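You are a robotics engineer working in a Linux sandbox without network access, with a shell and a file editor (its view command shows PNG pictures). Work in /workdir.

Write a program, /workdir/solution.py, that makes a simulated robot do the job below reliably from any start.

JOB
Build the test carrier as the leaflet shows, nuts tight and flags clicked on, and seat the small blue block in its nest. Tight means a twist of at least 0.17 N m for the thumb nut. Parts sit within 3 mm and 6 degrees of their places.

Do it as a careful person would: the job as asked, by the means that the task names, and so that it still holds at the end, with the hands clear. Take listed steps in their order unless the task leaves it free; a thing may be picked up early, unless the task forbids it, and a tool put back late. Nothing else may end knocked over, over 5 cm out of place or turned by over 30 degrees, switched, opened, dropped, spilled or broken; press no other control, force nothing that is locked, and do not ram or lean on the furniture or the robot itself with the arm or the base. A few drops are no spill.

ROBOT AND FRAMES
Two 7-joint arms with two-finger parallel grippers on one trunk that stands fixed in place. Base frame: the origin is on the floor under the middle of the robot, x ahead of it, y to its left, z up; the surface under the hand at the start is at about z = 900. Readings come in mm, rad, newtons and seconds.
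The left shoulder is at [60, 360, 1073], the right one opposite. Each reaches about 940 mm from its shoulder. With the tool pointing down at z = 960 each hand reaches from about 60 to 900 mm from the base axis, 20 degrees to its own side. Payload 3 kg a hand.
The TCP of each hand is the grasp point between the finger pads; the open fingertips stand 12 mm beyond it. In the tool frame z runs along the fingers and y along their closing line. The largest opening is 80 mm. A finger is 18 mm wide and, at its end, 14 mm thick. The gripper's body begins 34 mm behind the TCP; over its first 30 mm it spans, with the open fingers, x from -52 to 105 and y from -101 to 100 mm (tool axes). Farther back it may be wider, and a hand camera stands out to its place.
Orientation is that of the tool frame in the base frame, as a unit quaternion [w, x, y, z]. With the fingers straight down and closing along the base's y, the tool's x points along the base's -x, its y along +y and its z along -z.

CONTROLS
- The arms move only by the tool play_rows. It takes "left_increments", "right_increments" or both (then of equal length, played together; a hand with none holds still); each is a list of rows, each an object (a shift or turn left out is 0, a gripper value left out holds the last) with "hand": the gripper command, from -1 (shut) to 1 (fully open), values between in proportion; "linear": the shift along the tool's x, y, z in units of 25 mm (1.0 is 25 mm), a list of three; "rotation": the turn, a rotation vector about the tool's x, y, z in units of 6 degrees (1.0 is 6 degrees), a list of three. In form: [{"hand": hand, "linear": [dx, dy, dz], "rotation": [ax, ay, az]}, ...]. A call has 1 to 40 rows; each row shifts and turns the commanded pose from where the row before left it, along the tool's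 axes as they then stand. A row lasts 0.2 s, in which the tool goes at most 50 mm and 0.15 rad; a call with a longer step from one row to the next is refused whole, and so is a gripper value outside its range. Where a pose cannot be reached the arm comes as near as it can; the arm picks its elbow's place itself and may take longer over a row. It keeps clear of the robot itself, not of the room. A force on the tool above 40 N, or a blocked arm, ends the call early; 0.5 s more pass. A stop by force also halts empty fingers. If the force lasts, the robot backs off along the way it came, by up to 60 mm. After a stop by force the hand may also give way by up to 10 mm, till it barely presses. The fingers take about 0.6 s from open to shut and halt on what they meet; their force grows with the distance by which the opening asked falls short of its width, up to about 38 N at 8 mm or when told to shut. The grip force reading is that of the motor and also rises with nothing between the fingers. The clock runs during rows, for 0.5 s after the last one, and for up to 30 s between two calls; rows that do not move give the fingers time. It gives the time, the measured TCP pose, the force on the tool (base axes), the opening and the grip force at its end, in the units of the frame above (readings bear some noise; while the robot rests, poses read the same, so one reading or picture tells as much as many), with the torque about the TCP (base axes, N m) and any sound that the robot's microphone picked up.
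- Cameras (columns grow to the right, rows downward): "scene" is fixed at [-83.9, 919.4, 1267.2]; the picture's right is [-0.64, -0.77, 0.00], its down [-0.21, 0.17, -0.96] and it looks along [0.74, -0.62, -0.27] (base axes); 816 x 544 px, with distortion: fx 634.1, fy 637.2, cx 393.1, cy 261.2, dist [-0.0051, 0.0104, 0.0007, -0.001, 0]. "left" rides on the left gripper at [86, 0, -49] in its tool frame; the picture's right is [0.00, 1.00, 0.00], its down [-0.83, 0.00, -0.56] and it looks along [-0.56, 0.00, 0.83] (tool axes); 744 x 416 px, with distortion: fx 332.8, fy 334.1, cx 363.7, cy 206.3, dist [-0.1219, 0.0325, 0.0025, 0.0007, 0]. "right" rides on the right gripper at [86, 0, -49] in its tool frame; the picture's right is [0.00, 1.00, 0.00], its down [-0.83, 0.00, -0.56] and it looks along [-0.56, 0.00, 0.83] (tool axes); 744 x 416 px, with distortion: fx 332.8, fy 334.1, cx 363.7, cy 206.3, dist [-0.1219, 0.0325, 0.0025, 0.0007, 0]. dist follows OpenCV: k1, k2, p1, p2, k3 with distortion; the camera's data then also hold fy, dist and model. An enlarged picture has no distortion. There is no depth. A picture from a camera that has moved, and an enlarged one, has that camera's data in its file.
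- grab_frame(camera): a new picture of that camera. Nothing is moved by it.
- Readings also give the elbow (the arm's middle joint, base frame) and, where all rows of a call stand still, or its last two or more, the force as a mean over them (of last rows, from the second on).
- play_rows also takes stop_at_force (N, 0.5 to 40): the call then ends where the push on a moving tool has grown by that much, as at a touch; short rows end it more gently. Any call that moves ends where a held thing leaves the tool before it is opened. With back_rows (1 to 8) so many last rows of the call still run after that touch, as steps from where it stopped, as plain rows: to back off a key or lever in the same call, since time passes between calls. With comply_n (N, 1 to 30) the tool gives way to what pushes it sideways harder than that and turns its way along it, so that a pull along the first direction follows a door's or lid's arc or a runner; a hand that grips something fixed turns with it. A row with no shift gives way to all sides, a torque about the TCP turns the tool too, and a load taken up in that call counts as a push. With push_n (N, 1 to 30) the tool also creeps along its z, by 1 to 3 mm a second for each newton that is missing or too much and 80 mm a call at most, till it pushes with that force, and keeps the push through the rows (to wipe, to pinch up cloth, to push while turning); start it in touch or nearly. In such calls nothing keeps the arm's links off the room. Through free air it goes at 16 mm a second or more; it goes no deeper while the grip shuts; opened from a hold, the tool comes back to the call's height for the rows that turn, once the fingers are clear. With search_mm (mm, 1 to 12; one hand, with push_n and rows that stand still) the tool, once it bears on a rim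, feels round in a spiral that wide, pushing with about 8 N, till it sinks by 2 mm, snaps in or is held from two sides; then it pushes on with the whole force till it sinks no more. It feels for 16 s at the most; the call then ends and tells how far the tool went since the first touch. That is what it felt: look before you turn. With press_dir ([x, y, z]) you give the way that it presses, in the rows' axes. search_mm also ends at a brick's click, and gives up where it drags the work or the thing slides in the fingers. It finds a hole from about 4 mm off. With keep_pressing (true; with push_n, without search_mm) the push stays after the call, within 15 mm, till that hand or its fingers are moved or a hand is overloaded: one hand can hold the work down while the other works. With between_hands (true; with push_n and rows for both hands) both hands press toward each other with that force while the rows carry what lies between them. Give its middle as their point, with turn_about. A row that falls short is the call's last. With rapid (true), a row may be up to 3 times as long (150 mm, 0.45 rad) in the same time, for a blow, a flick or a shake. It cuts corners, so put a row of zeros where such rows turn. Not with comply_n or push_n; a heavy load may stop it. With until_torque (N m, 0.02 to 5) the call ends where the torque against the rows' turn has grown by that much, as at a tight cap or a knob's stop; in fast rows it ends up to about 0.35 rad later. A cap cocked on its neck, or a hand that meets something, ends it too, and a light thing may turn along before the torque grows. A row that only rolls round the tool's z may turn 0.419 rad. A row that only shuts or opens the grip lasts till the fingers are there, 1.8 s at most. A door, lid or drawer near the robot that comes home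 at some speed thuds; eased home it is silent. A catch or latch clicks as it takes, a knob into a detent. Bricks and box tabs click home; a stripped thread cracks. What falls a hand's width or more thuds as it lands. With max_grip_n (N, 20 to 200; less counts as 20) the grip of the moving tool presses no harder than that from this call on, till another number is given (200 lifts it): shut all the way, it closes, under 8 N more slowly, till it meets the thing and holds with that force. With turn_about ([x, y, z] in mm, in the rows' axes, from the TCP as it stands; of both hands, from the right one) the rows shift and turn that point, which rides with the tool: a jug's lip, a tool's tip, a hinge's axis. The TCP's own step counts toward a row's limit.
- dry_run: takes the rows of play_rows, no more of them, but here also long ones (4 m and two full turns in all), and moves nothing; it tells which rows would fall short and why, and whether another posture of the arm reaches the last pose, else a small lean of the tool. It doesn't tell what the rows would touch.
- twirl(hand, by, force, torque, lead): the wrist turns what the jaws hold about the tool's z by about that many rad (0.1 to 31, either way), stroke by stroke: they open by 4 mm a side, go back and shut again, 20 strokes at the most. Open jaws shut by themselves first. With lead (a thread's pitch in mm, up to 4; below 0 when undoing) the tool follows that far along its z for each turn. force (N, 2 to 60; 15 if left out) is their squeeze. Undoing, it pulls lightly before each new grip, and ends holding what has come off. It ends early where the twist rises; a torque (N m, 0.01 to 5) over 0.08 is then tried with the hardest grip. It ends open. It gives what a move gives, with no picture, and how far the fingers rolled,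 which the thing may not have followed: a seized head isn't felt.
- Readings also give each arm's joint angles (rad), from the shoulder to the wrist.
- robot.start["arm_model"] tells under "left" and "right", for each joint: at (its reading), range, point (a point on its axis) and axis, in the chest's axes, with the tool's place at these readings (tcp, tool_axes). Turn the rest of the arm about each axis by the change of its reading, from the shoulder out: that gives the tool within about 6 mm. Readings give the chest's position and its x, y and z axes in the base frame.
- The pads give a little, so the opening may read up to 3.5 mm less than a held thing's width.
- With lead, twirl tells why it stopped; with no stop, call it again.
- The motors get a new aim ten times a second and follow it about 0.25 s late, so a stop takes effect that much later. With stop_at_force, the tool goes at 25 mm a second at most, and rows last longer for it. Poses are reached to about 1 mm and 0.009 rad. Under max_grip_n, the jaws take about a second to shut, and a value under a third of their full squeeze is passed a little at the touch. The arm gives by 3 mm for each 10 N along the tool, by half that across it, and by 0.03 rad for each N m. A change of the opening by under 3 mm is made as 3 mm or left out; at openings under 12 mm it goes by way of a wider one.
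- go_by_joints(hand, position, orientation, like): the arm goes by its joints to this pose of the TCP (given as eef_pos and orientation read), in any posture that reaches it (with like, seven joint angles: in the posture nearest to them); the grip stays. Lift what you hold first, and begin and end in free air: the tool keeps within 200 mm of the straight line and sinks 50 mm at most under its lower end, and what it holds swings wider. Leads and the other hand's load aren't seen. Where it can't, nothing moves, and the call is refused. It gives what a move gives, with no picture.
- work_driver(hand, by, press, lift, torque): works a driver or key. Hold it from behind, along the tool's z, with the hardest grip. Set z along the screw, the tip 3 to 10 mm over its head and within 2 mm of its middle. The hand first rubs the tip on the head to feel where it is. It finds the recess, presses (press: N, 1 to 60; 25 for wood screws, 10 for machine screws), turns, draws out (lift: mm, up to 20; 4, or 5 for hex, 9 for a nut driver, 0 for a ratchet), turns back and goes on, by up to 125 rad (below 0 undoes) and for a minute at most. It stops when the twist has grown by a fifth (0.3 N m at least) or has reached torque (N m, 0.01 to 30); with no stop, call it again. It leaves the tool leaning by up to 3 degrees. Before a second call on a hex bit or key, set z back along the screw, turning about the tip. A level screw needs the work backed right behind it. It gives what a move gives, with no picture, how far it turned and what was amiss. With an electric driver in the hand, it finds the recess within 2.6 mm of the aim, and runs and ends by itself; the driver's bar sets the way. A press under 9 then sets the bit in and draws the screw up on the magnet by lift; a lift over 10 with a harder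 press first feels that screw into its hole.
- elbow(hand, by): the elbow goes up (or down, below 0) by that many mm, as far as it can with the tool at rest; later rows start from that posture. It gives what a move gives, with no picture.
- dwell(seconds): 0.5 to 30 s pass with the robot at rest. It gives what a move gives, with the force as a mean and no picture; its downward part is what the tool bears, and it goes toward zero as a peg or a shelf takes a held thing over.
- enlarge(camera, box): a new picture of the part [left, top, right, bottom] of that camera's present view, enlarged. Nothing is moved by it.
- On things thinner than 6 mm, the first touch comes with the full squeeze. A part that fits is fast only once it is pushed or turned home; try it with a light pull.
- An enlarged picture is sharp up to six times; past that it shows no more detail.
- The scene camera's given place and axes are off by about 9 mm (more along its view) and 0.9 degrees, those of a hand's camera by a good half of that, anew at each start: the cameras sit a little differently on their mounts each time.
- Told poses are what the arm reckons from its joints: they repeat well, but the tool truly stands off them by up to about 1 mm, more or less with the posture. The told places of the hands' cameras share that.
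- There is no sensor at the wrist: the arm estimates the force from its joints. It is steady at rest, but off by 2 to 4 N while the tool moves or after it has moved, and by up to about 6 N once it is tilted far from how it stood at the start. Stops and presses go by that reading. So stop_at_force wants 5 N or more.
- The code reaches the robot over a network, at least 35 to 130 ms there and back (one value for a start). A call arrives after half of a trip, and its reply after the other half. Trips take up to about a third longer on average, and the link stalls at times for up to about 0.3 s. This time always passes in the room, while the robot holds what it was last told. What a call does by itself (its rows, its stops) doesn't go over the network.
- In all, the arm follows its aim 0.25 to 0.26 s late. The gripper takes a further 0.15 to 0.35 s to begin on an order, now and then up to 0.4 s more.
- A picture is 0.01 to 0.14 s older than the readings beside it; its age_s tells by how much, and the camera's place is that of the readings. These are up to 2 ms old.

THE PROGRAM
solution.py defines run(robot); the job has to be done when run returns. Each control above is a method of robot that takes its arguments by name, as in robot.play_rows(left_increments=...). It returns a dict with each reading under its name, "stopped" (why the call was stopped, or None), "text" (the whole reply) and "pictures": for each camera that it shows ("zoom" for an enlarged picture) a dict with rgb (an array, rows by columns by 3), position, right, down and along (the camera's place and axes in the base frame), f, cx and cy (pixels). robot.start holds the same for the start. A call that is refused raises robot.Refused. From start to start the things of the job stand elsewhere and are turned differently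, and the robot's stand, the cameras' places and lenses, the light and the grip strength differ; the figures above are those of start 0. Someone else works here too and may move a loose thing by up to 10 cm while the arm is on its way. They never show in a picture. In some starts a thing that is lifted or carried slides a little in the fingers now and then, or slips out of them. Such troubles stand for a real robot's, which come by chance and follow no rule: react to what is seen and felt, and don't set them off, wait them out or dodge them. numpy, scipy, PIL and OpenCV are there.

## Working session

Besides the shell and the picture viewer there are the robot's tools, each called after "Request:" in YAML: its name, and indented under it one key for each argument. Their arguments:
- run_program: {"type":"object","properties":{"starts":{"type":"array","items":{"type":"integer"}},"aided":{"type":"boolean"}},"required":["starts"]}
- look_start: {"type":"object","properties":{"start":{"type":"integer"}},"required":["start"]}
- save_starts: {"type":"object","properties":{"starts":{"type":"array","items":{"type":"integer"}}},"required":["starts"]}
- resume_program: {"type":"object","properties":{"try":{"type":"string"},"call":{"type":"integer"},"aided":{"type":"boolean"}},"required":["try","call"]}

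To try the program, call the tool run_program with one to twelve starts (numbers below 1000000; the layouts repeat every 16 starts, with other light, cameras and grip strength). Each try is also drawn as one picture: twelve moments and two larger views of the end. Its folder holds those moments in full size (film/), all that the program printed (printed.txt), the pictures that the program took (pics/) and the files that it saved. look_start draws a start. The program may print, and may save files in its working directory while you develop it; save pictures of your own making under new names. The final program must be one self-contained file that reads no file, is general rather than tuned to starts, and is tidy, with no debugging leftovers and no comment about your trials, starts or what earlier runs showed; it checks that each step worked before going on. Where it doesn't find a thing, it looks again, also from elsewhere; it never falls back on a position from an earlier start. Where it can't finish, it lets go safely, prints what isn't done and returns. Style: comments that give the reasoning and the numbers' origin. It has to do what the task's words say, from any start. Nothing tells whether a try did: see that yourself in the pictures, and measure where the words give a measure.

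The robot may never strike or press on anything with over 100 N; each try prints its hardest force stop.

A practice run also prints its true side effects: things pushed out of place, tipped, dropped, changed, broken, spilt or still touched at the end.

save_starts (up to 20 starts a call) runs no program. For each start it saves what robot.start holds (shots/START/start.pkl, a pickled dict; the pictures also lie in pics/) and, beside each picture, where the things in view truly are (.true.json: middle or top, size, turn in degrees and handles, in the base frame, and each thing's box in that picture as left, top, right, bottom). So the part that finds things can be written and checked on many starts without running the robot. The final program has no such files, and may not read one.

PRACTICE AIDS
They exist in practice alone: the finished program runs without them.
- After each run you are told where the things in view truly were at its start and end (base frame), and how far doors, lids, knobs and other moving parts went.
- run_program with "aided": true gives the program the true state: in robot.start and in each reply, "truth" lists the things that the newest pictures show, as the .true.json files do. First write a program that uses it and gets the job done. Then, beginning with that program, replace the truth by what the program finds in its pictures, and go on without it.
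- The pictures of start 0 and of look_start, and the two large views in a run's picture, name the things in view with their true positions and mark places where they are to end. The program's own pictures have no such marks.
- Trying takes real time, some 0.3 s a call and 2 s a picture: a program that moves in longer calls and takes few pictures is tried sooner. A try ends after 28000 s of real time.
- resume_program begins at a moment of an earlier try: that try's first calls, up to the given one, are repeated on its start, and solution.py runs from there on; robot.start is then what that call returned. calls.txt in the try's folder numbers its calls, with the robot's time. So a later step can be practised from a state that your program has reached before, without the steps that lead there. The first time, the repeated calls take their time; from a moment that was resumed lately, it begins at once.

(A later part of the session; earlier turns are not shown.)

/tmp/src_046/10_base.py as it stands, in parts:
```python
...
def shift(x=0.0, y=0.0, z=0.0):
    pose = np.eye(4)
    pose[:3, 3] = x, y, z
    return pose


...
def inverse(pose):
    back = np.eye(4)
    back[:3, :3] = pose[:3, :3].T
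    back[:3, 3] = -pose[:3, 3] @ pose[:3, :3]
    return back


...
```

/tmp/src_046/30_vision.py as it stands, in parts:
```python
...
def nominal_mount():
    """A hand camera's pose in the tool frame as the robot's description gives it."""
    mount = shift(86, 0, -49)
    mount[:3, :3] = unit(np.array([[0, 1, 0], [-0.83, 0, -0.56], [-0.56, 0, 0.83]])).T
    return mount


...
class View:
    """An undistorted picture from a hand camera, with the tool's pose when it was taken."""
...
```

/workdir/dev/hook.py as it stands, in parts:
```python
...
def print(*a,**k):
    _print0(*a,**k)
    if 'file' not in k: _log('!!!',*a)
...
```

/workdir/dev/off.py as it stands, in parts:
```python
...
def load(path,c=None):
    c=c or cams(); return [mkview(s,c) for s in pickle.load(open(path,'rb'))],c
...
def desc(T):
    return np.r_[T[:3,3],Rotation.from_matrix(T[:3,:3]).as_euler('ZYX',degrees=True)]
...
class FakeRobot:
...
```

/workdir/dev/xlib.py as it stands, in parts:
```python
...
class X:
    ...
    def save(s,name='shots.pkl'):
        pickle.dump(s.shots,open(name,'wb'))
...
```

View /tmp/g120.png

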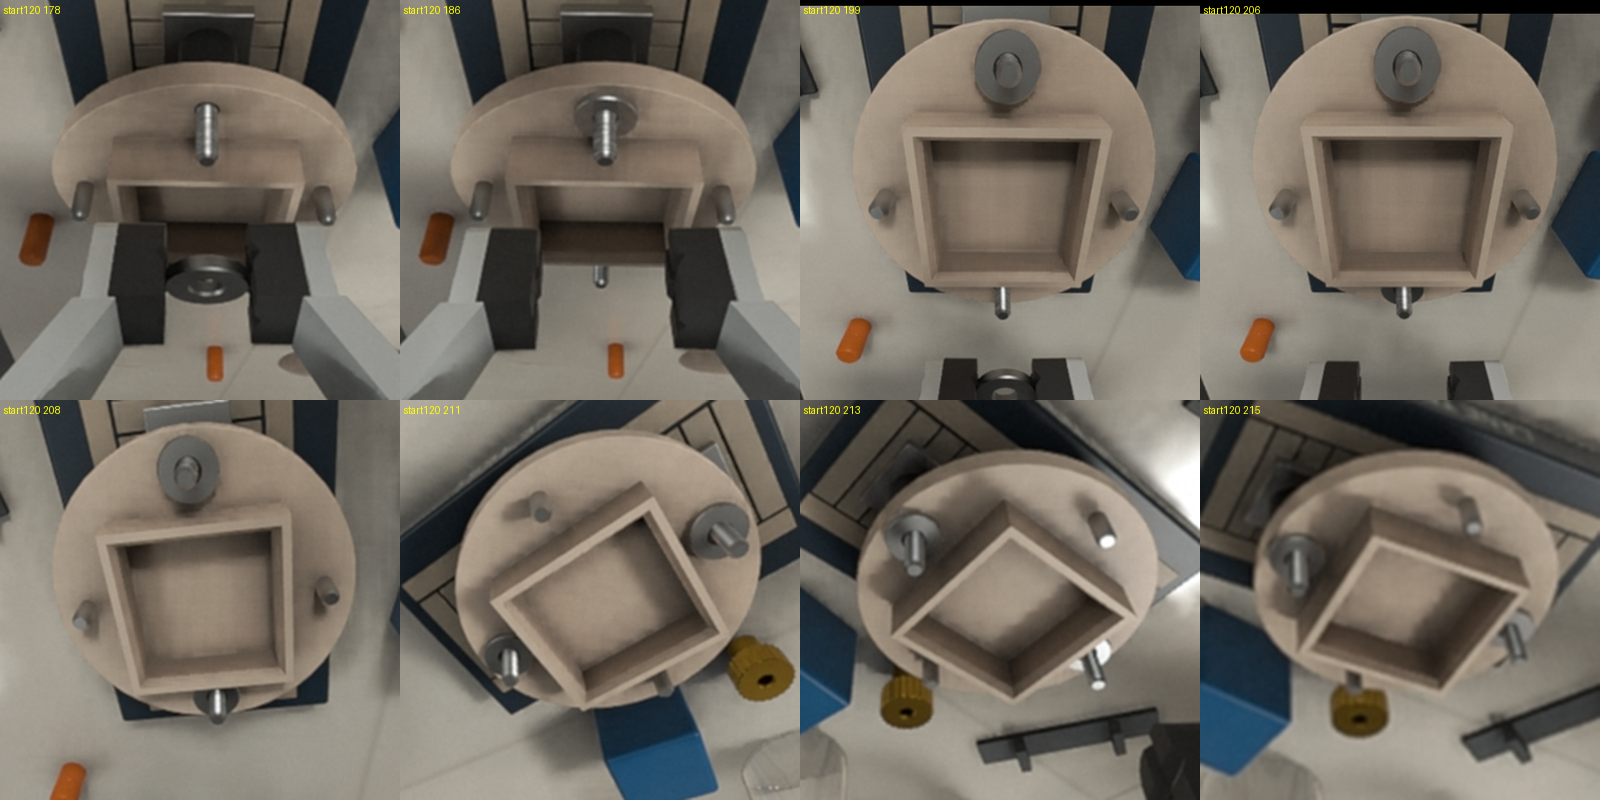

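```bash
cd /workdir; cat > /tmp/clean_off.py <<'E'
exec(open('/workdir/dev/off.py').read())
from PIL import Image
def cleanviews(run):
    """Views of a clean run, with tool poses worked back from the cameras' told places."""
    d=f'/workdir/runs/{run}/pics/'
    st=FakeRobot(int(run.split('start')[1])).start
    def campose(j):
        T=shift(*j['position']); T[:3,:3]=np.array([j['right'],j['down'],j['along']]).T
        U,_,Vt=np.linalg.svd(T[:3,:3]); T[:3,:3]=U@Vt; return T
    M={}
    for h in ('left','right'):
        j=json.load(open(d+f'000_{h}.json')); M[h]=campose(j)
    out={}
    for f in sorted(glob.glob(d+'*_zoom.png')):
        j=json.load(open(f[:-4]+'.json')); out[int(f.split('/')[-1][:3])]=(j,campose(j),f)
    return out,M
def mk(entry,cam,mount,opening=80):
    j,C,f=entry; rgb=np.array(Image.open(f).convert('RGB'))
    v=View(dict(rgb=rgb,f=j['f'],cx=j['cx'],cy=j['cy']),C@inverse(mount),cam,opening); v.rgb=rgb; return v
E
export OMP_NUM_THREADS=1 OPENBLAS_NUM_THREADS=1; python3 - <<'E'
exec(open('/tmp/clean_off.py').read())
for run in ('046_start120','046_start118'):
    out,M=cleanviews(run)
    print(M['left'],M['right'])
    for n,(j,C,f) in list(out.items())[:(16 if '120' in run else 60)]: print(n,j['f'],j['cx'],desc(C@inverse(nominal_mount())))
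print(nominal_mount())
E
cat runs/046_start118/printed.txt; ls runs/046_start118; head -30 runs/046_start118/calls.txt
```

```text
[[   0.      0.83    0.56  378.1 ]
 [   1.     -0.     -0.    379.4 ]
 [  -0.      0.56   -0.83 1296.5 ]
 [   0.      0.      0.      1.  ]] [[  -0.      0.83    0.56  398.8 ]
 [   1.      0.     -0.      1.5 ]
 [  -0.      0.56   -0.83 1251.3 ]
 [   0.      0.      0.      1.  ]]
6 294.2 365.2 [ 449.96  270.94 1239.05 -179.82  -11.8  -179.89]
8 294.2 365.2 [ 449.97  111.09 1238.85  179.89  -11.8   179.74]
11 294.2 365.2 [ 619.73  110.86 1219.54 -179.99   -5.67 -179.95]
13 294.2 365.2 [ 619.99  270.31 1218.71  179.98   -5.62 -179.94]
17 294.2 365.2 [ 449.56 -249.41 1240.06 -179.76  -11.72  179.91]
19 294.2 365.2 [ 450.93  -90.51 1240.44 -179.96  -11.65  179.95]
22 294.2 365.2 [ 619.81  -90.36 1219.25  179.77   -6.09 -179.73]
24 294.2 365.2 [ 619.61 -249.93 1220.16  179.91   -5.8  -180.  ]
27 294.2 365.2 [ 596.83  205.32 1021.37  -15.03  -20.15 -179.56]
29 294.2 365.2 [ 616.8   169.56 1019.57  -90.02    9.93  179.95]
32 294.2 365.2 [ 592.51  187.63 1021.04 -150.12   10.47  179.91]
36 294.2 365.2 [ 633.77  190.4  1018.61  135.12  -19.85 -179.58]
39 294.2 365.2 [ 613.79  182.53 1018.9    75.13  -19.94 -179.95]
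41 294.2 365.2 [ 598.92  195.68 1019.27   14.97  -20.06  179.89]
44 294.2 365.2 [ 683.36  344.81 1006.3   151.66    2.99  177.21]
48 294.2 365.2 [683.35 344.29 936.   151.98   4.63 176.27]
[[  -0.      0.83    0.56  423.4 ]
 [   1.     -0.      0.    219.6 ]
 [   0.      0.56   -0.83 1287.  ]
 [   0.      0.      0.      1.  ]] [[   0.      0.83    0.56  494.2 ]
 [   1.     -0.      0.   -270.1 ]
 [   0.      0.56   -0.83 1200.9 ]
 [   0.      0.      0.      1.  ]]
6 294.2 365.2 [ 450.05  269.55 1239.58  179.82  -11.55 -179.98]
8 294.2 365.2 [ 450.74  108.99 1238.9  -179.78  -12.    179.87]
11 294.2 365.2 [ 620.11  110.24 1219.57 -179.93   -5.8   179.6 ]
13 294.2 365.2 [ 620.05  269.01 1218.7   179.65   -6.05 -179.65]
17 294.2 365.2 [ 449.51 -249.57 1240.77 -179.75  -11.4   179.99]
19 294.2 365.2 [ 450.93  -89.9  1239.61  180.    -11.83  179.88]
22 294.2 365.2 [ 620.77  -91.11 1219.31 -180.     -5.84  179.67]
24 294.2 365.2 [ 619.44 -250.82 1220.99 -179.94   -6.06 -179.76]
27 294.2 365.2 [ 615.12   70.6  1020.71  149.77  -19.94  179.74]
30 294.2 365.2 [ 586.17   94.88 1019.86  -75.06  -19.8  -179.81]
32 294.2 365.2 [ 576.2    73.58 1020.65    0.02  -19.81  179.89]
36 294.2 365.2 [ 608.59   60.21 1020.28  119.96  -19.79  179.65]
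39 294.2 365.2 [ 615.18   82.13 1019.28 -179.89  -20.06  179.75]
42 294.2 365.2 [ 583.54   56.35 1019.42   44.83  -19.66  179.7 ]
45 294.2 365.2 [ 521.37  212.62 1008.34    3.02  -32.78 -169.45]
49 294.2 365.2 [ 521.17  213.97  937.64    3.16  -34.93 -168.87]
58 294.2 365.2 [ 574.35  213.66 1109.24   -0.36  -19.47 -179.93]
61 294.2 365.2 [ 447.67  299.99 1108.95  150.13    9.98  179.86]
63 294.2 365.2 [ 529.18  194.46 1110.17 -135.19   -9.81 -179.86]
66 294.2 365.2 [ 515.75  226.92 1109.77 -135.15   -9.66  179.95]
70 294.2 365.2 [ 561.79  247.2  1108.93   -0.02  -19.65 -179.8 ]
72 294.2 365.2 [ 517.71  284.22 1109.43  149.94   -9.39 -179.75]
76 294.2 365.2 [ 562.33  246.7  1108.82   -0.04  -19.76 -179.48]
78 294.2 365.2 [ 507.72  249.35 1109.72 -165.     -9.77  179.92]
81 294.2 365.2 [ 535.27  211.69 1109.8  -104.99  -10.01  179.95]
84 294.2 365.2 [ 536.24  210.98 1109.73 -105.05   -9.54  179.92]
87 294.2 365.2 [ 561.96  247.04 1109.28   -0.01  -19.79 -179.97]
90 294.2 365.2 [ 518.94  282.29 1109.33  149.89   -9.76 -179.78]
93 294.2 365.2 [ 561.94  246.52 1109.86    0.04  -20.07 -179.8 ]
95 294.2 365.2 [ 508.12  249.66 1109.14 -164.94  -10.05 -179.97]
97 294.2 365.2 [ 496.85  323.47 1109.92  135.03    0.22  179.71]
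100 294.2 365.2 [ 512.44  249.88 1039.71 -165.1     0.    179.69]
102 294.2 365.2 [ 537.23  215.03 1040.18 -104.9     0.25  179.95]
105 294.2 365.2 [ 667.92  217.17 1038.93  -14.83   20.21  179.99]
111 294.2 365.2 [ 561.08  245.97 1109.54  -14.95  -20.09 -179.79]
114 294.2 365.2 [ 508.98  249.01 1109.28 -165.06   -9.94 -179.95]
116 294.2 365.2 [ 535.72  212.62 1109.4  -104.91   -9.56  179.87]
119 294.2 365.2 [ 536.16  211.71 1109.11 -104.95   -9.55  179.86]
122 294.2 365.2 [ 562.37  246.4  1109.82   -0.07  -20.02  179.68]
124 294.2 365.2 [ 509.17  249.24 1109.13 -164.75   -9.76 -179.92]
127 294.2 365.2 [ 562.18  246.36 1109.06   -0.06  -19.8  -179.77]
129 294.2 365.2 [ 508.29  249.17 1110.17 -165.01   -9.88  179.84]
131 294.2 365.2 [ 535.56  211.58 1109.35 -105.24   -9.82 -179.91]
134 294.2 365.2 [ 535.53  211.65 1109.35 -104.77   -9.82 -179.93]
137 294.2 365.2 [ 562.17  246.94 1108.86   -0.33  -19.71 -179.69]
139 294.2 365.2 [ 508.37  248.54 1109.78 -164.9    -9.94  179.79]
142 294.2 365.2 [ 563.17  246.75 1109.53    0.14  -20.01  179.77]
144 294.2 365.2 [ 507.65  249.29 1109.64 -164.99   -9.91  179.84]
146 294.2 365.2 [ 536.29  211.95 1109.59 -105.05   -9.64 -179.99]
149 294.2 365.2 [ 535.34  211.65 1109.5  -105.08   -9.63 -179.98]
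152 294.2 365.2 [ 562.06  247.22 1109.14   -0.24  -20.09  179.71]
154 294.2 365.2 [ 564.74  257.68 1109.48   60.15  -19.79 -179.81]
[[  0.    -0.83  -0.56  86.  ]
 [  1.     0.     0.     0.  ]
 [  0.    -0.56   0.83 -49.  ]
 [  0.     0.     0.     1.  ]]
Setback: the bracket has not come along.
Setback: there is no room to grasp the bracket.
Setback: there is no room to grasp the bracket.
Setback: there is no room to grasp the bracket.
Setback: there is no room to grasp the bracket.
Setback: there is no room to grasp the bracket.
Setback: there is no room to grasp the bracket.
Setback: there is no room to grasp the bracket.
Setback: there is no room to grasp the bracket.
Setback: there is no room to grasp the bracket.
Setback: there is no room to grasp the bracket.
Setback: there is no room to grasp the bracket.
Stopped: the bracket could not be put in its place. Not done: bracket, spacer, spacer, puck, washer, washer, thumb nut, thumb nut, flag, flag, block.
calls.txt
film
film.png
pics
printed.txt
solution.py
1 1.2 s play_rows
2 2.8 s play_rows
3 5.6 s play_rows
4 7.0 s play_rows
5 7.1 s enlarge
6 9.1 s play_rows
7 9.2 s enlarge
8 11.2 s play_rows
9 11.3 s enlarge
10 13.1 s play_rows
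11 13.2 s enlarge
12 19.2 s play_rows
13 21.9 s play_rows
14 21.9 s enlarge
15 23.8 s play_rows
16 23.8 s enlarge
17 25.8 s play_rows
18 25.9 s enlarge
19 27.7 s play_rows
20 27.8 s enlarge
21 35.0 s play_rows
22 35.1 s enlarge
23 41.0 s play_rows
24 41.0 s enlarge
25 44.3 s play_rows
26 44.4 s enlarge
27 52.2 s play_rows
28 57.2 s play_rows
29 57.2 s enlarge
30 60.1 s play_rows
```

```bash
cd /workdir; cat src/50_plan.py
```

```text
# ------------------------------------------------------------------------------------ planning

CARRY = COUNTER + 100      # a carried part's underside: over the bar's cups and the carrier's nuts
OVER_ALL = COUNTER + 340   # a hand this high clears the leaflet and the bottles
GRASP_PLAY, RELEASE_PLAY = 15, 9   # the fingers open this much wider than the part
AMPLE = 7.0                # room that leaves nothing to wish for
RELAY = 40.0               # the cost of setting a part down to grasp it anew
FLAT_VIEW = -12            # with the tool tilted lower, a part and its seat are seen ever flatter
# How far the tool can tilt close to the counter, till the camera or the plug would touch it.
TILT_RANGES = (-32, 55), (-24, 50), (-16, 45)
TILTS = 0, 12, -12, 24, -24, 36, 45, 55   # those that are tried first


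class Grip(NamedTuple):
    """How a part is held: the pads close on its width at height over its underside, with the
    line that lies depth beyond the TCP, at one of the offsets along the part's x. At a pinch
    they may grip spare mm higher, and askew by skew degrees, which turns the part as they close."""
    width: float
    height: float
    depth: float
    spare: float
    offsets: tuple = (0,)
    skew: float = 8


# Parts are held as deep as the fingertips may go when the part is home, so that they can slide a
# little without falling. The puck is held by its nest, off the middle so that the fingers miss its pins.
GRIPS = {
    BRACKET: Grip(28, 2.5, 5.5, 4.5, (0, 22, -22, 44, -44), 12),
    SPACER: Grip(18, 10.5, 6, 5),
    PUCK: Grip(54.6, 17.5, 5.5, 4, (17, -17)),
    WASHER: Grip(18, 1.5, 5, 4),
    NUT: Grip(25, 20.5, 5.5, 4),
    FLAG: Grip(15, 18.5, 5, 6),
    BLOCK: Grip(45, 39.5, 5, 4, (0, 13, -13), 28),
}


class Seat(NamedTuple):
    """Where a part goes: a pose on its base. It meets its stud, pin or nest at mouth mm over that
    pose, and may be let go at any of the heights in slides, to slide the rest of the way."""
    shape: Shape
    base: Thing
    local: np.ndarray
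    mouth: float
    slides: tuple = (0,)

    @property
    def pose(self):
        return self.base.pose @ self.local

    def claim(self, part):
        """Takes a part that has been found in this seat as being there. Only a nut can be lower."""
        off = inverse(self.pose) @ part.pose
        yaw = heading(off[:, 0])
        skew = wrap(yaw, self.shape.period) if self.shape.period else 0
        if part.is_upright() and np.hypot(*off[:2, 3]) < 3 and off[2, 3] < 2.5 and abs(skew) < 6:
            sunk = min(0.0, off[2, 3]) * (self.shape is NUT)
            part.put(self.pose @ shift(z=sunk) @ turn('z', yaw - skew), self.base)


def tilt_of(held):
    """How far the tool has to tilt for a part that it holds at this pose to stand upright."""
    return heading((-held[2, 2], held[0, 2]))


def effort(arm, tool):
    """What speaks against a pose: a nearly straight arm feels badly, and a long roll takes time."""
    roll = abs(arm.numbers(tool)[3] - arm.numbers(arm.pose)[3])
    return 0.2 * max(0.0, arm.stretch(tool) - 675) + 0.01 * roll


def squeeze(room):
    """What speaks against a pose with so little room."""
    return 2.5 * max(0.0, AMPLE - room) + 10 * max(0.0, -room)


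def cheapest(options, *further_costs):
    """Of options (cost, choice), the choice whose cost plus further costs is least, with that sum.
    The further costs are dear to work out, so choices that cannot win are passed over."""
    best, least = None, np.inf
    for total, choice in sorted(options, key=lambda option: option[0]):
        for further_cost in further_costs:
            if total < least:
                total += further_cost(choice)
        if total < least:
            best, least = choice, total
    return best, least


def plan_placing(arm, held, seat, cloud):
    """For a part that sits in the hand at pose held: by how much to turn it about its seat's axis
    and how far over the seat to let go (None if there is no way), and what that costs."""
    aiming = 0.6 * max(0.0, FLAT_VIEW - tilt_of(held)) ** 2 if seat.mouth else 0.0
    if aiming > 2 * RELAY:
        return None, np.inf
    width, rise = GRIPS[seat.shape].width, CARRY - seat.pose[2, 3]
    tools = {yaw: seat.pose @ turn('z', yaw) @ inverse(held) for yaw in range(0, 360, seat.shape.period or 15)}

    def tightness(choice):
        way = [raised(tools[choice[0]], z) for z in (choice[1], (choice[1] + rise) / 2, rise)]
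        room = arm.room(way, width + RELEASE_PLAY, cloud)
        if room > SCANT:
            room = min(room, arm.room(way[:1], width - 1, cloud))
        return squeeze(room) if room > SCANT else np.inf

    costs = {yaw: aiming + effort(arm, raised(tool, rise)) for yaw, tool in tools.items()}
    return cheapest([(costs[yaw] + 0.4 * (slide - seat.slides[0]), (yaw, slide))
                     for yaw in tools for slide in seat.slides], tightness)


def is_alike_all_round(part):
    return not part.shape.period and abs(part.pose[2, 2]) > 0.9


def grip_of(part, by_ends):
    """A part that lies close along something can only be taken by its ends, and laid in the open."""
    length = part.shape.height
    return Grip(length, length / 2, 5, 0, (0, 7, -7)) if by_ends else GRIPS[part.shape]


class Grasp:
    """A way to take a part. Its bends say how it departs from the plain grasp from straight above:
    offset along the part, skew, tilt about the closing line, lean across it, a shallower hold,
    a wider opening, and a step aside on the way up, as from under the leaflet. At a yaw of 90 or
    270, a lying part is taken by its ends."""
    COSTS = np.array([0.25, 0.8, 0.35, 1.2, 1.5, 0.3, 0.3])   # for each mm or degree of a bend
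    STRIDES = np.array([8, 6, 8, 5, 2, 4, 25])                # telling changes of the bends

    def __init__(self, arm, part, yaw, bends):
        by_ends = part.is_lying() and yaw % 180 > 0
        self.grip = grip = grip_of(part, by_ends)
        most = np.array([max(4, *grip.offsets), grip.skew, 60, 14, grip.spare, 80 - GRASP_PLAY - grip.width, 60])
        least = np.array([*-most[:4], -8 * (part.is_lying() and not by_ends), -8, -most[6]])
        self.arm, self.part, self.yaw, self.bends = arm, part, yaw, np.clip(bends, least, most)
        offset, skew, tilt, lean, shallow, wider, self.aside = self.bends
        self.opening = grip.width + GRASP_PLAY + wider
        line = part.pose @ turn('z', yaw) @ shift(offset, 0, grip.height + shallow) @ turn('z', -90 * by_ends)
        line = line @ turn('y', heading(line[2, 2::-2]))   # from above, also if the part lies on its side
        self.pinch = apply(inverse(part.pose), line[:3, 3])
        tool = line @ turn('z', skew + 90 * by_ends) @ turn('x', lean) @ turn('y', tilt)
        tool = tool @ DOWN @ shift(z=-grip.depth)
        # A thin part that lies on the counter itself is taken with the very tips.
        tips = min(pad.lowest(tool) for pad in fingers(round(self.opening)).solids)
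        self.tool = raised(tool, np.clip(COUNTER + 1.2 - tips, 0, max(0.0, FINGERTIP - grip.depth - shallow)))
        self.needs_tips = part.points()[:, 2].max() < COUNTER + 7
        # The way up: first straight, till the fingertips are clear of the part's place.
        step = self.aside * unit(self.tool[:2, 1])
        rise = max(60, CARRY - min(solid.lowest(part.pose) for solid in part.shape.solids))
        stops = [(0, 0), (0, 16)] + [(0.5, 26), (1, 36)] * bool(self.aside)
        self.lifts = [shift(*(share * step), z) for share, z in stops + [(1, 55), (1, rise)]]
        self.way = [lift @ self.tool for lift in self.lifts]
        self.price = np.abs(self.bends) @ self.COSTS + effort(arm, self.way[-1])
        if is_alike_all_round(part):   # then a skew is only another yaw
            self.price -= abs(skew) * self.COSTS[1]
        self.room, self.cost = -np.inf, np.inf

    def weigh(self, everything, others, hopeless=-15.0):
        """Works out the room and the cost among all things, and all others than the part."""
        self.room = self.arm.room(self.way, self.opening, everything, hopeless)
        if self.room >= hopeless:
            self.room = min(self.room, self.arm.room(self.way[:1], self.grip.width, others, hopeless))
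            for lift in self.lifts[2:4] if self.aside else ():
                self.room = min(self.room, others.gap(self.part.shape.solids, lift @ self.part.pose) - 3)
        self.cost = self.price + squeeze(self.room)
        return self

    def improved(self, clouds, tries, chance):
        """The best grasp that so many small changes at random lead to."""
        best = self
        for _ in range(tries):
            change = chance.normal(size=7) * self.STRIDES * (chance.random(7) < 0.4) * chance.uniform(0.1, 1)
            bends = np.where(chance.random(7) < 0.1, 0, best.bends + change)   # some bends prove needless
            other, hopeless = Grasp(self.arm, self.part, self.yaw, bends), min(best.room, AMPLE) - 4
            if other.price < best.cost and other.weigh(*clouds, hopeless).cost < best.cost and other.room >= hopeless:
                best = other
        return best


def clouds_for(part, things):
    return Cloud(things, part.pose), Cloud([thing for thing in things if thing is not part], part.pose)


def plan_grasp(arms, part, seat, things, failed=(), thorough=True, by_ends=False):
    """The best grasp of a part (None if there is no room for any), and its cost. If it may be, it
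    is one that takes the part straight to its seat, or else one that can set it down upright.
    Grasps like those that have failed are shunned."""
    grip, clouds, onward_costs = grip_of(part, by_ends), clouds_for(part, things), {}
    at_seat = seat and Cloud([thing for thing in things if thing is not part], seat.pose)

    def onward(grasp):
        kind = grasp.arm, grasp.yaw * (not is_alike_all_round(part)), *grasp.bends[:5].round()
        if kind not in onward_costs:
            held = inverse(grasp.tool) @ part.pose
            relay = RELAY + 2 * abs(tilt_of(held) - np.clip(tilt_of(held), *TILT_RANGES[0]))
            direct = plan_placing(grasp.arm, held, seat, at_seat)[1] if seat and part.pose[2, 2] > 0.7 else np.inf
            onward_costs[kind] = min(direct, relay)
        return onward_costs[kind]

    def handicap(grasp):   # changing arms takes time
        alike = [other.arm is grasp.arm and np.abs(other.tool - grasp.tool)[:3, :3].max() < 0.4 for other in failed]
        return 4 * (grasp.arm is not arms[0]) + 20 * sum(alike)

    def seeds(lean, wider):
        yaws = range(90 * by_ends, 360, 15 if is_alike_all_round(part) else part.shape.period or 180)
        return [Grasp(arm, part, yaw, (offset, 0, tilt, lean, shallow, wider, 0))
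                for arm, yaw, offset, shallow in itertools.product(arms, yaws, grip.offsets, (0, grip.spare - 1))
                for tilt in TILTS]

    def tightness(grasp):
        return squeeze(grasp.room) if grasp.weigh(*clouds).room > SCANT else np.inf

    pool = seeds(0, 0)
    best, cost = cheapest([(grasp.price + handicap(grasp), grasp) for grasp in pool], tightness, onward)
    if thorough and not (best and best.room > AMPLE - 2):
        # Where it is tight, many grasps are bent a little, and the more promising ones further.
        if not best:
            pool += [grasp.weigh(*clouds) for lean in (-10, 10) for grasp in seeds(lean, -7)]
        pool = sorted(pool, key=lambda grasp: grasp.cost + handicap(grasp))[:60]
        chance = np.random.default_rng(len(failed))
        for count, tries in ((24, 20), (10, 40), (5, 80), (3, 150)):
            pool.sort(key=lambda grasp: grasp.cost + handicap(grasp) + onward(grasp))
            pool = [grasp.improved(clouds, tries, chance) for grasp in pool[:count]]
        pool = [grasp for grasp in pool + [best] if grasp and grasp.room > SCANT]
        best, cost = cheapest([(grasp.cost + handicap(grasp), grasp) for grasp in pool], onward)
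    if thorough and not best and part.is_lying() and not by_ends:
        return plan_grasp(arms, part, seat, things, failed, by_ends=True)
    return best, cost


def ways_to_stand(part):
    """The ways to set down a part that is in a hand: by how many degrees it falls short of
    standing upright, and the pose in the tool frame of the level spot under it and the fingers."""
    tilts = {np.clip(tilt_of(part.local), *limits) for limits in TILT_RANGES}
    for tool in [inverse(part.local)] + [turn('y', tilt) @ DOWN for tilt in tilts]:
        pose = tool @ part.local
        points = apply(pose, part.shape.points)
        foot = min(points[:, 2].min(), *(pad.lowest(tool) - 3 for pad in fingers(0).solids))
        if min(solid.lowest(tool) for solid in HAND) > foot + 2:
            spot = shift(*points[:, :2].mean(0), foot) @ turn('z', heading(pose[:, 0]))
            yield np.degrees(np.arccos(min(1.0, pose[2, 2]))), inverse(tool) @ spot


def regrasp_cost(arms, shape, pose, seat, others):
    """What speaks against a place from which a part is to be grasped. A plain grasp costs up to 10."""
    there = Thing(shape, pose)
    cost = plan_grasp(arms, there, seat, others + [there], thorough=False)[1] - RELAY * (seat is None)
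    return np.clip(cost - 10, 0, 10 * RELAY)


def plan_staging(arms, part, seat, others, places, bounds):
    """Where and how to set down a part that is in a hand, so that it can be grasped well from
    there: the tool's pose, and by how many degrees the part then falls short of standing upright."""
    arm, shape, cloud = part.on, part.shape, Cloud(others)
    obstacles, footprint = KDTree(np.vstack([cloud.points[:2].T, bounds])), shape.points[::len(shape.points) // 60]
    ways, options = list(ways_to_stand(part)), []
    for number, place in enumerate(places):
        spot = shift(*place, COUNTER) @ turn('z', 37 * number)   # each place is tried with another turn
        if (gap := obstacles.query(apply(spot, footprint)[:, :2])[0].min()) > 12:
            cost = 0.3 * max(0, 70 - gap) + 0.02 * apart(spot, part.pose)
            options += [(cost + 2 * short, spot, short, held) for short, held in ways]

    def feasible():
        for cost, spot, short, held in sorted(options, key=lambda option: option[0]):
            placing, more = plan_placing(arm, held, Seat(shape, Thing(None, spot), np.eye(4), 0), cloud)
            if placing:
                yield cost + more, (spot, spot @ turn('z', placing[0]) @ inverse(held), short)

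    best, _ = cheapest(itertools.islice(feasible(), 40), lambda way: regrasp_cost(arms, shape, way[0], seat, others))
    if not best:
        raise Trouble(f'there is no room to set the {shape.name} down')
    return best[1:]


def plan_drag(arms, part, seat, others):
    """How to draw a part into the open with the shut fingertips pressed on it: the arm, the
    tool's pose where it touches the part, and the shift. None if there is no way."""
    shape, cloud, points = part.shape, Cloud(others), part.points()
    under = shift(*part.middle()[:2], COUNTER) @ turn('z', heading(part.pose[:, 1]) - 90)
    outline = Solid(under, np.abs(apply(inverse(under), points)).max(0) + (0, 0, 500), is_alike_all_round(part))
    counter, obstacles = cv2.convexHull(cloud.points[:2].T), cloud.points.T[outline.distance(cloud.points.T) < 110]
    if shape.is_flat:   # it comes to lie flat, even if it leans on something now
        rest, spots = under, apply(part.pose, [(offset, 0, shape.height) for offset in GRIPS[shape].offsets])
    else:
        rest, spots = part.pose, [(*under[:2, 3], points[:, 2].max())]
    presses = []
    for arm, spot, aside, yaw, tilt in itertools.product(arms, spots, (0, 7, -7), range(0, 360, 15), TILTS):
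        tool = shift(*spot) @ turn('z', heading(under[:, 0]) + yaw) @ shift(aside) @ turn('y', tilt)
        tool = tool @ DOWN @ shift(8 * np.sign(tilt), 0, -FINGERTIP)   # the tips' lowest edge
        if (room := arm.room([raised(tool, z) for z in (0, 50, 100)], 2, cloud)) > SCANT:
            cost = 0.35 * abs(tilt) + 0.25 * apart(shift(*spot), under) + 2 * abs(aside)
            presses.append((cost + squeeze(room) + effort(arm, tool), (arm, tool)))
    presses = sorted(presses, key=lambda press: press[0])[:60]

    def tightness(way, press):
        stops = [shift(*(share * way)) @ raised(press[1], z) for share, z in ((0.5, 0), (1, 0), (1, 100))]
        room = press[0].room(stops, 2, cloud)
        return squeeze(room) if room > SCANT else np.inf

    def feasible():
        for distance, angle in itertools.product((40, 60, 80, 100), range(0, 360, 15)):
            way = distance * (under @ turn('z', angle))[:3, 0]
            gaps = [outline.distance(obstacles - way * share).min(initial=15) for share in np.linspace(0, 1, 11)]
            # It may rub along what it touches now, but must not run into anything or leave the counter.
            is_free = np.all(gaps >= np.minimum(np.maximum.accumulate(gaps), 3) - 1) and gaps[-1] > -1.5
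            if is_free and cv2.pointPolygonTest(counter, (under[:3, 3] + way)[:2], False) > 0:
                press, cost = cheapest(presses, functools.partial(tightness, way))
                if press:
                    yield cost + 0.2 * distance - gaps[-1], (*press, shift(*way))

    return cheapest(feasible(), lambda drag: regrasp_cost(arms, shape, drag[2] @ rest, seat, others))[0]


def routes(arm, start, goal):
    """Ways between two poses, the shortest first: straight, higher up, or by a place nearer the
    robot, where the hand does its turning."""
    first, last = arm.numbers(start), arm.numbers(goal)
    ways = [[goal]]
    for z in (max(first[2], last[2]), CARRY + 90, OVER_ALL):
        up, over = raised(start, z - first[2]), raised(goal, z - last[2])
        ways.append([up, over, goal])
        for x, y in itertools.product((600, 480, 360), (-150, 0, 150, 300)):
            turning = [arm.pose_of(np.r_[x, y * arm.outward, z, ends[3:]]) for ends in (first, last)]
            ways += [turning + [goal], turning + [over, goal], [up] + turning + [goal]]
    return sorted(ways, key=lambda way: sum(np.linalg.norm((b - a)[:3, 3]) for a, b in zip([start] + way, way)))


def plan_route(arm, goal, things):
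    """Poses that lead to the goal clear of everything, or None if there is no way. Out of a
    corner, the hand first goes back the way it came."""
    cloud = Cloud([thing for thing in things if thing.on is not arm])
    loads = [thing for thing in things if thing.on is arm]
    opening = arm.opening if loads else 80

    def gap(tool):
        of_loads = [cloud.gap(load.shape.solids, tool @ load.local) for load in loads]
        return min(*arm.gaps(tool, opening, cloud), *of_loads)

    # A route cannot have more reserve than its ends, nor a much wider gap near them.
    reserve = min(arm.reserve(arm.pose), arm.reserve(goal)) - 2
    ends = [(end[:3, 3], gap(end) - 2) for end in (arm.pose, goal)]

    def is_free(tool, wanted):
        allowed = [least + 0.05 * np.linalg.norm(tool[:3, 3] - place) for place, least in ends]
        return arm.reserve(tool) >= min(wanted, reserve) and gap(tool) >= min(wanted, *allowed)

    def is_clear(way, wanted):
        return all(is_free(tool, wanted) for a, b in itertools.pairwise(way) for tool in arm.between(a, b, 15, 8))

    for retreat, wanted in itertools.product(([arm.pose], [arm.pose] + arm.way_back), (12, 4)):
        if is_clear(retreat, wanted):
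            for route in routes(arm, retreat[-1], goal):
                if is_clear(retreat[-1:] + route, wanted):
                    return retreat[1:] + route
    return None


def plan_look(arm, point, height, slant, things, avoid=()):
    """A tool pose at this height from which the camera looks at the point, about so many degrees
    off the vertical, past the things if it can, and not from the side of any of the poses to
    avoid; None if there is none."""
    options = []
    for yaw, tilt in itertools.product(range(0, 360, 15), (20, 10, 0, -10, -20)):
        tool = shift(z=height) @ turn('z', yaw) @ turn('y', tilt) @ DOWN
        eye = tool @ arm.camera.local
        spot = eye[:3, 3] + eye[:3, 2] * (point[2] - eye[2, 3]) / eye[2, 2]
        tool = shift(*(point - spot)) @ tool
        if all(tool[:3, 1] @ other[:3, 1] < 0.5 for other in avoid):
            options.append((0.2 * abs(CAMERA_SLANT - tilt - slant) + effort(arm, tool), tool))
    cloud = Cloud(things)

    def cover(tool):
        return 5 * sum(thing.hides(point[None], apply(tool, arm.camera.local[:3, 3]), -1)[0] for thing in things)

    return cheapest(options, cover, lambda tool: 0.0 if arm.room([tool], 80, cloud) > 12 else np.inf)[0]
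```

```bash
cd /workdir; python3 - <<'E'
from PIL import Image,ImageDraw
d='runs/046_start118/pics/'
fs=[45,49,58,61,63,70]
W,H=744,416
g=Image.new('RGB',(W*2,H*3))
for k,n in enumerate(fs):
    i=Image.open(d+'%03d_zoom.png'%n).convert('RGB'); ImageDraw.Draw(i).text((4,4),str(n),fill='yellow')
    g.paste(i.resize((W,H)),((k%2)*W,(k//2)*H))
g.save('/tmp/g118.png')
E
```

```text
(no output)
```

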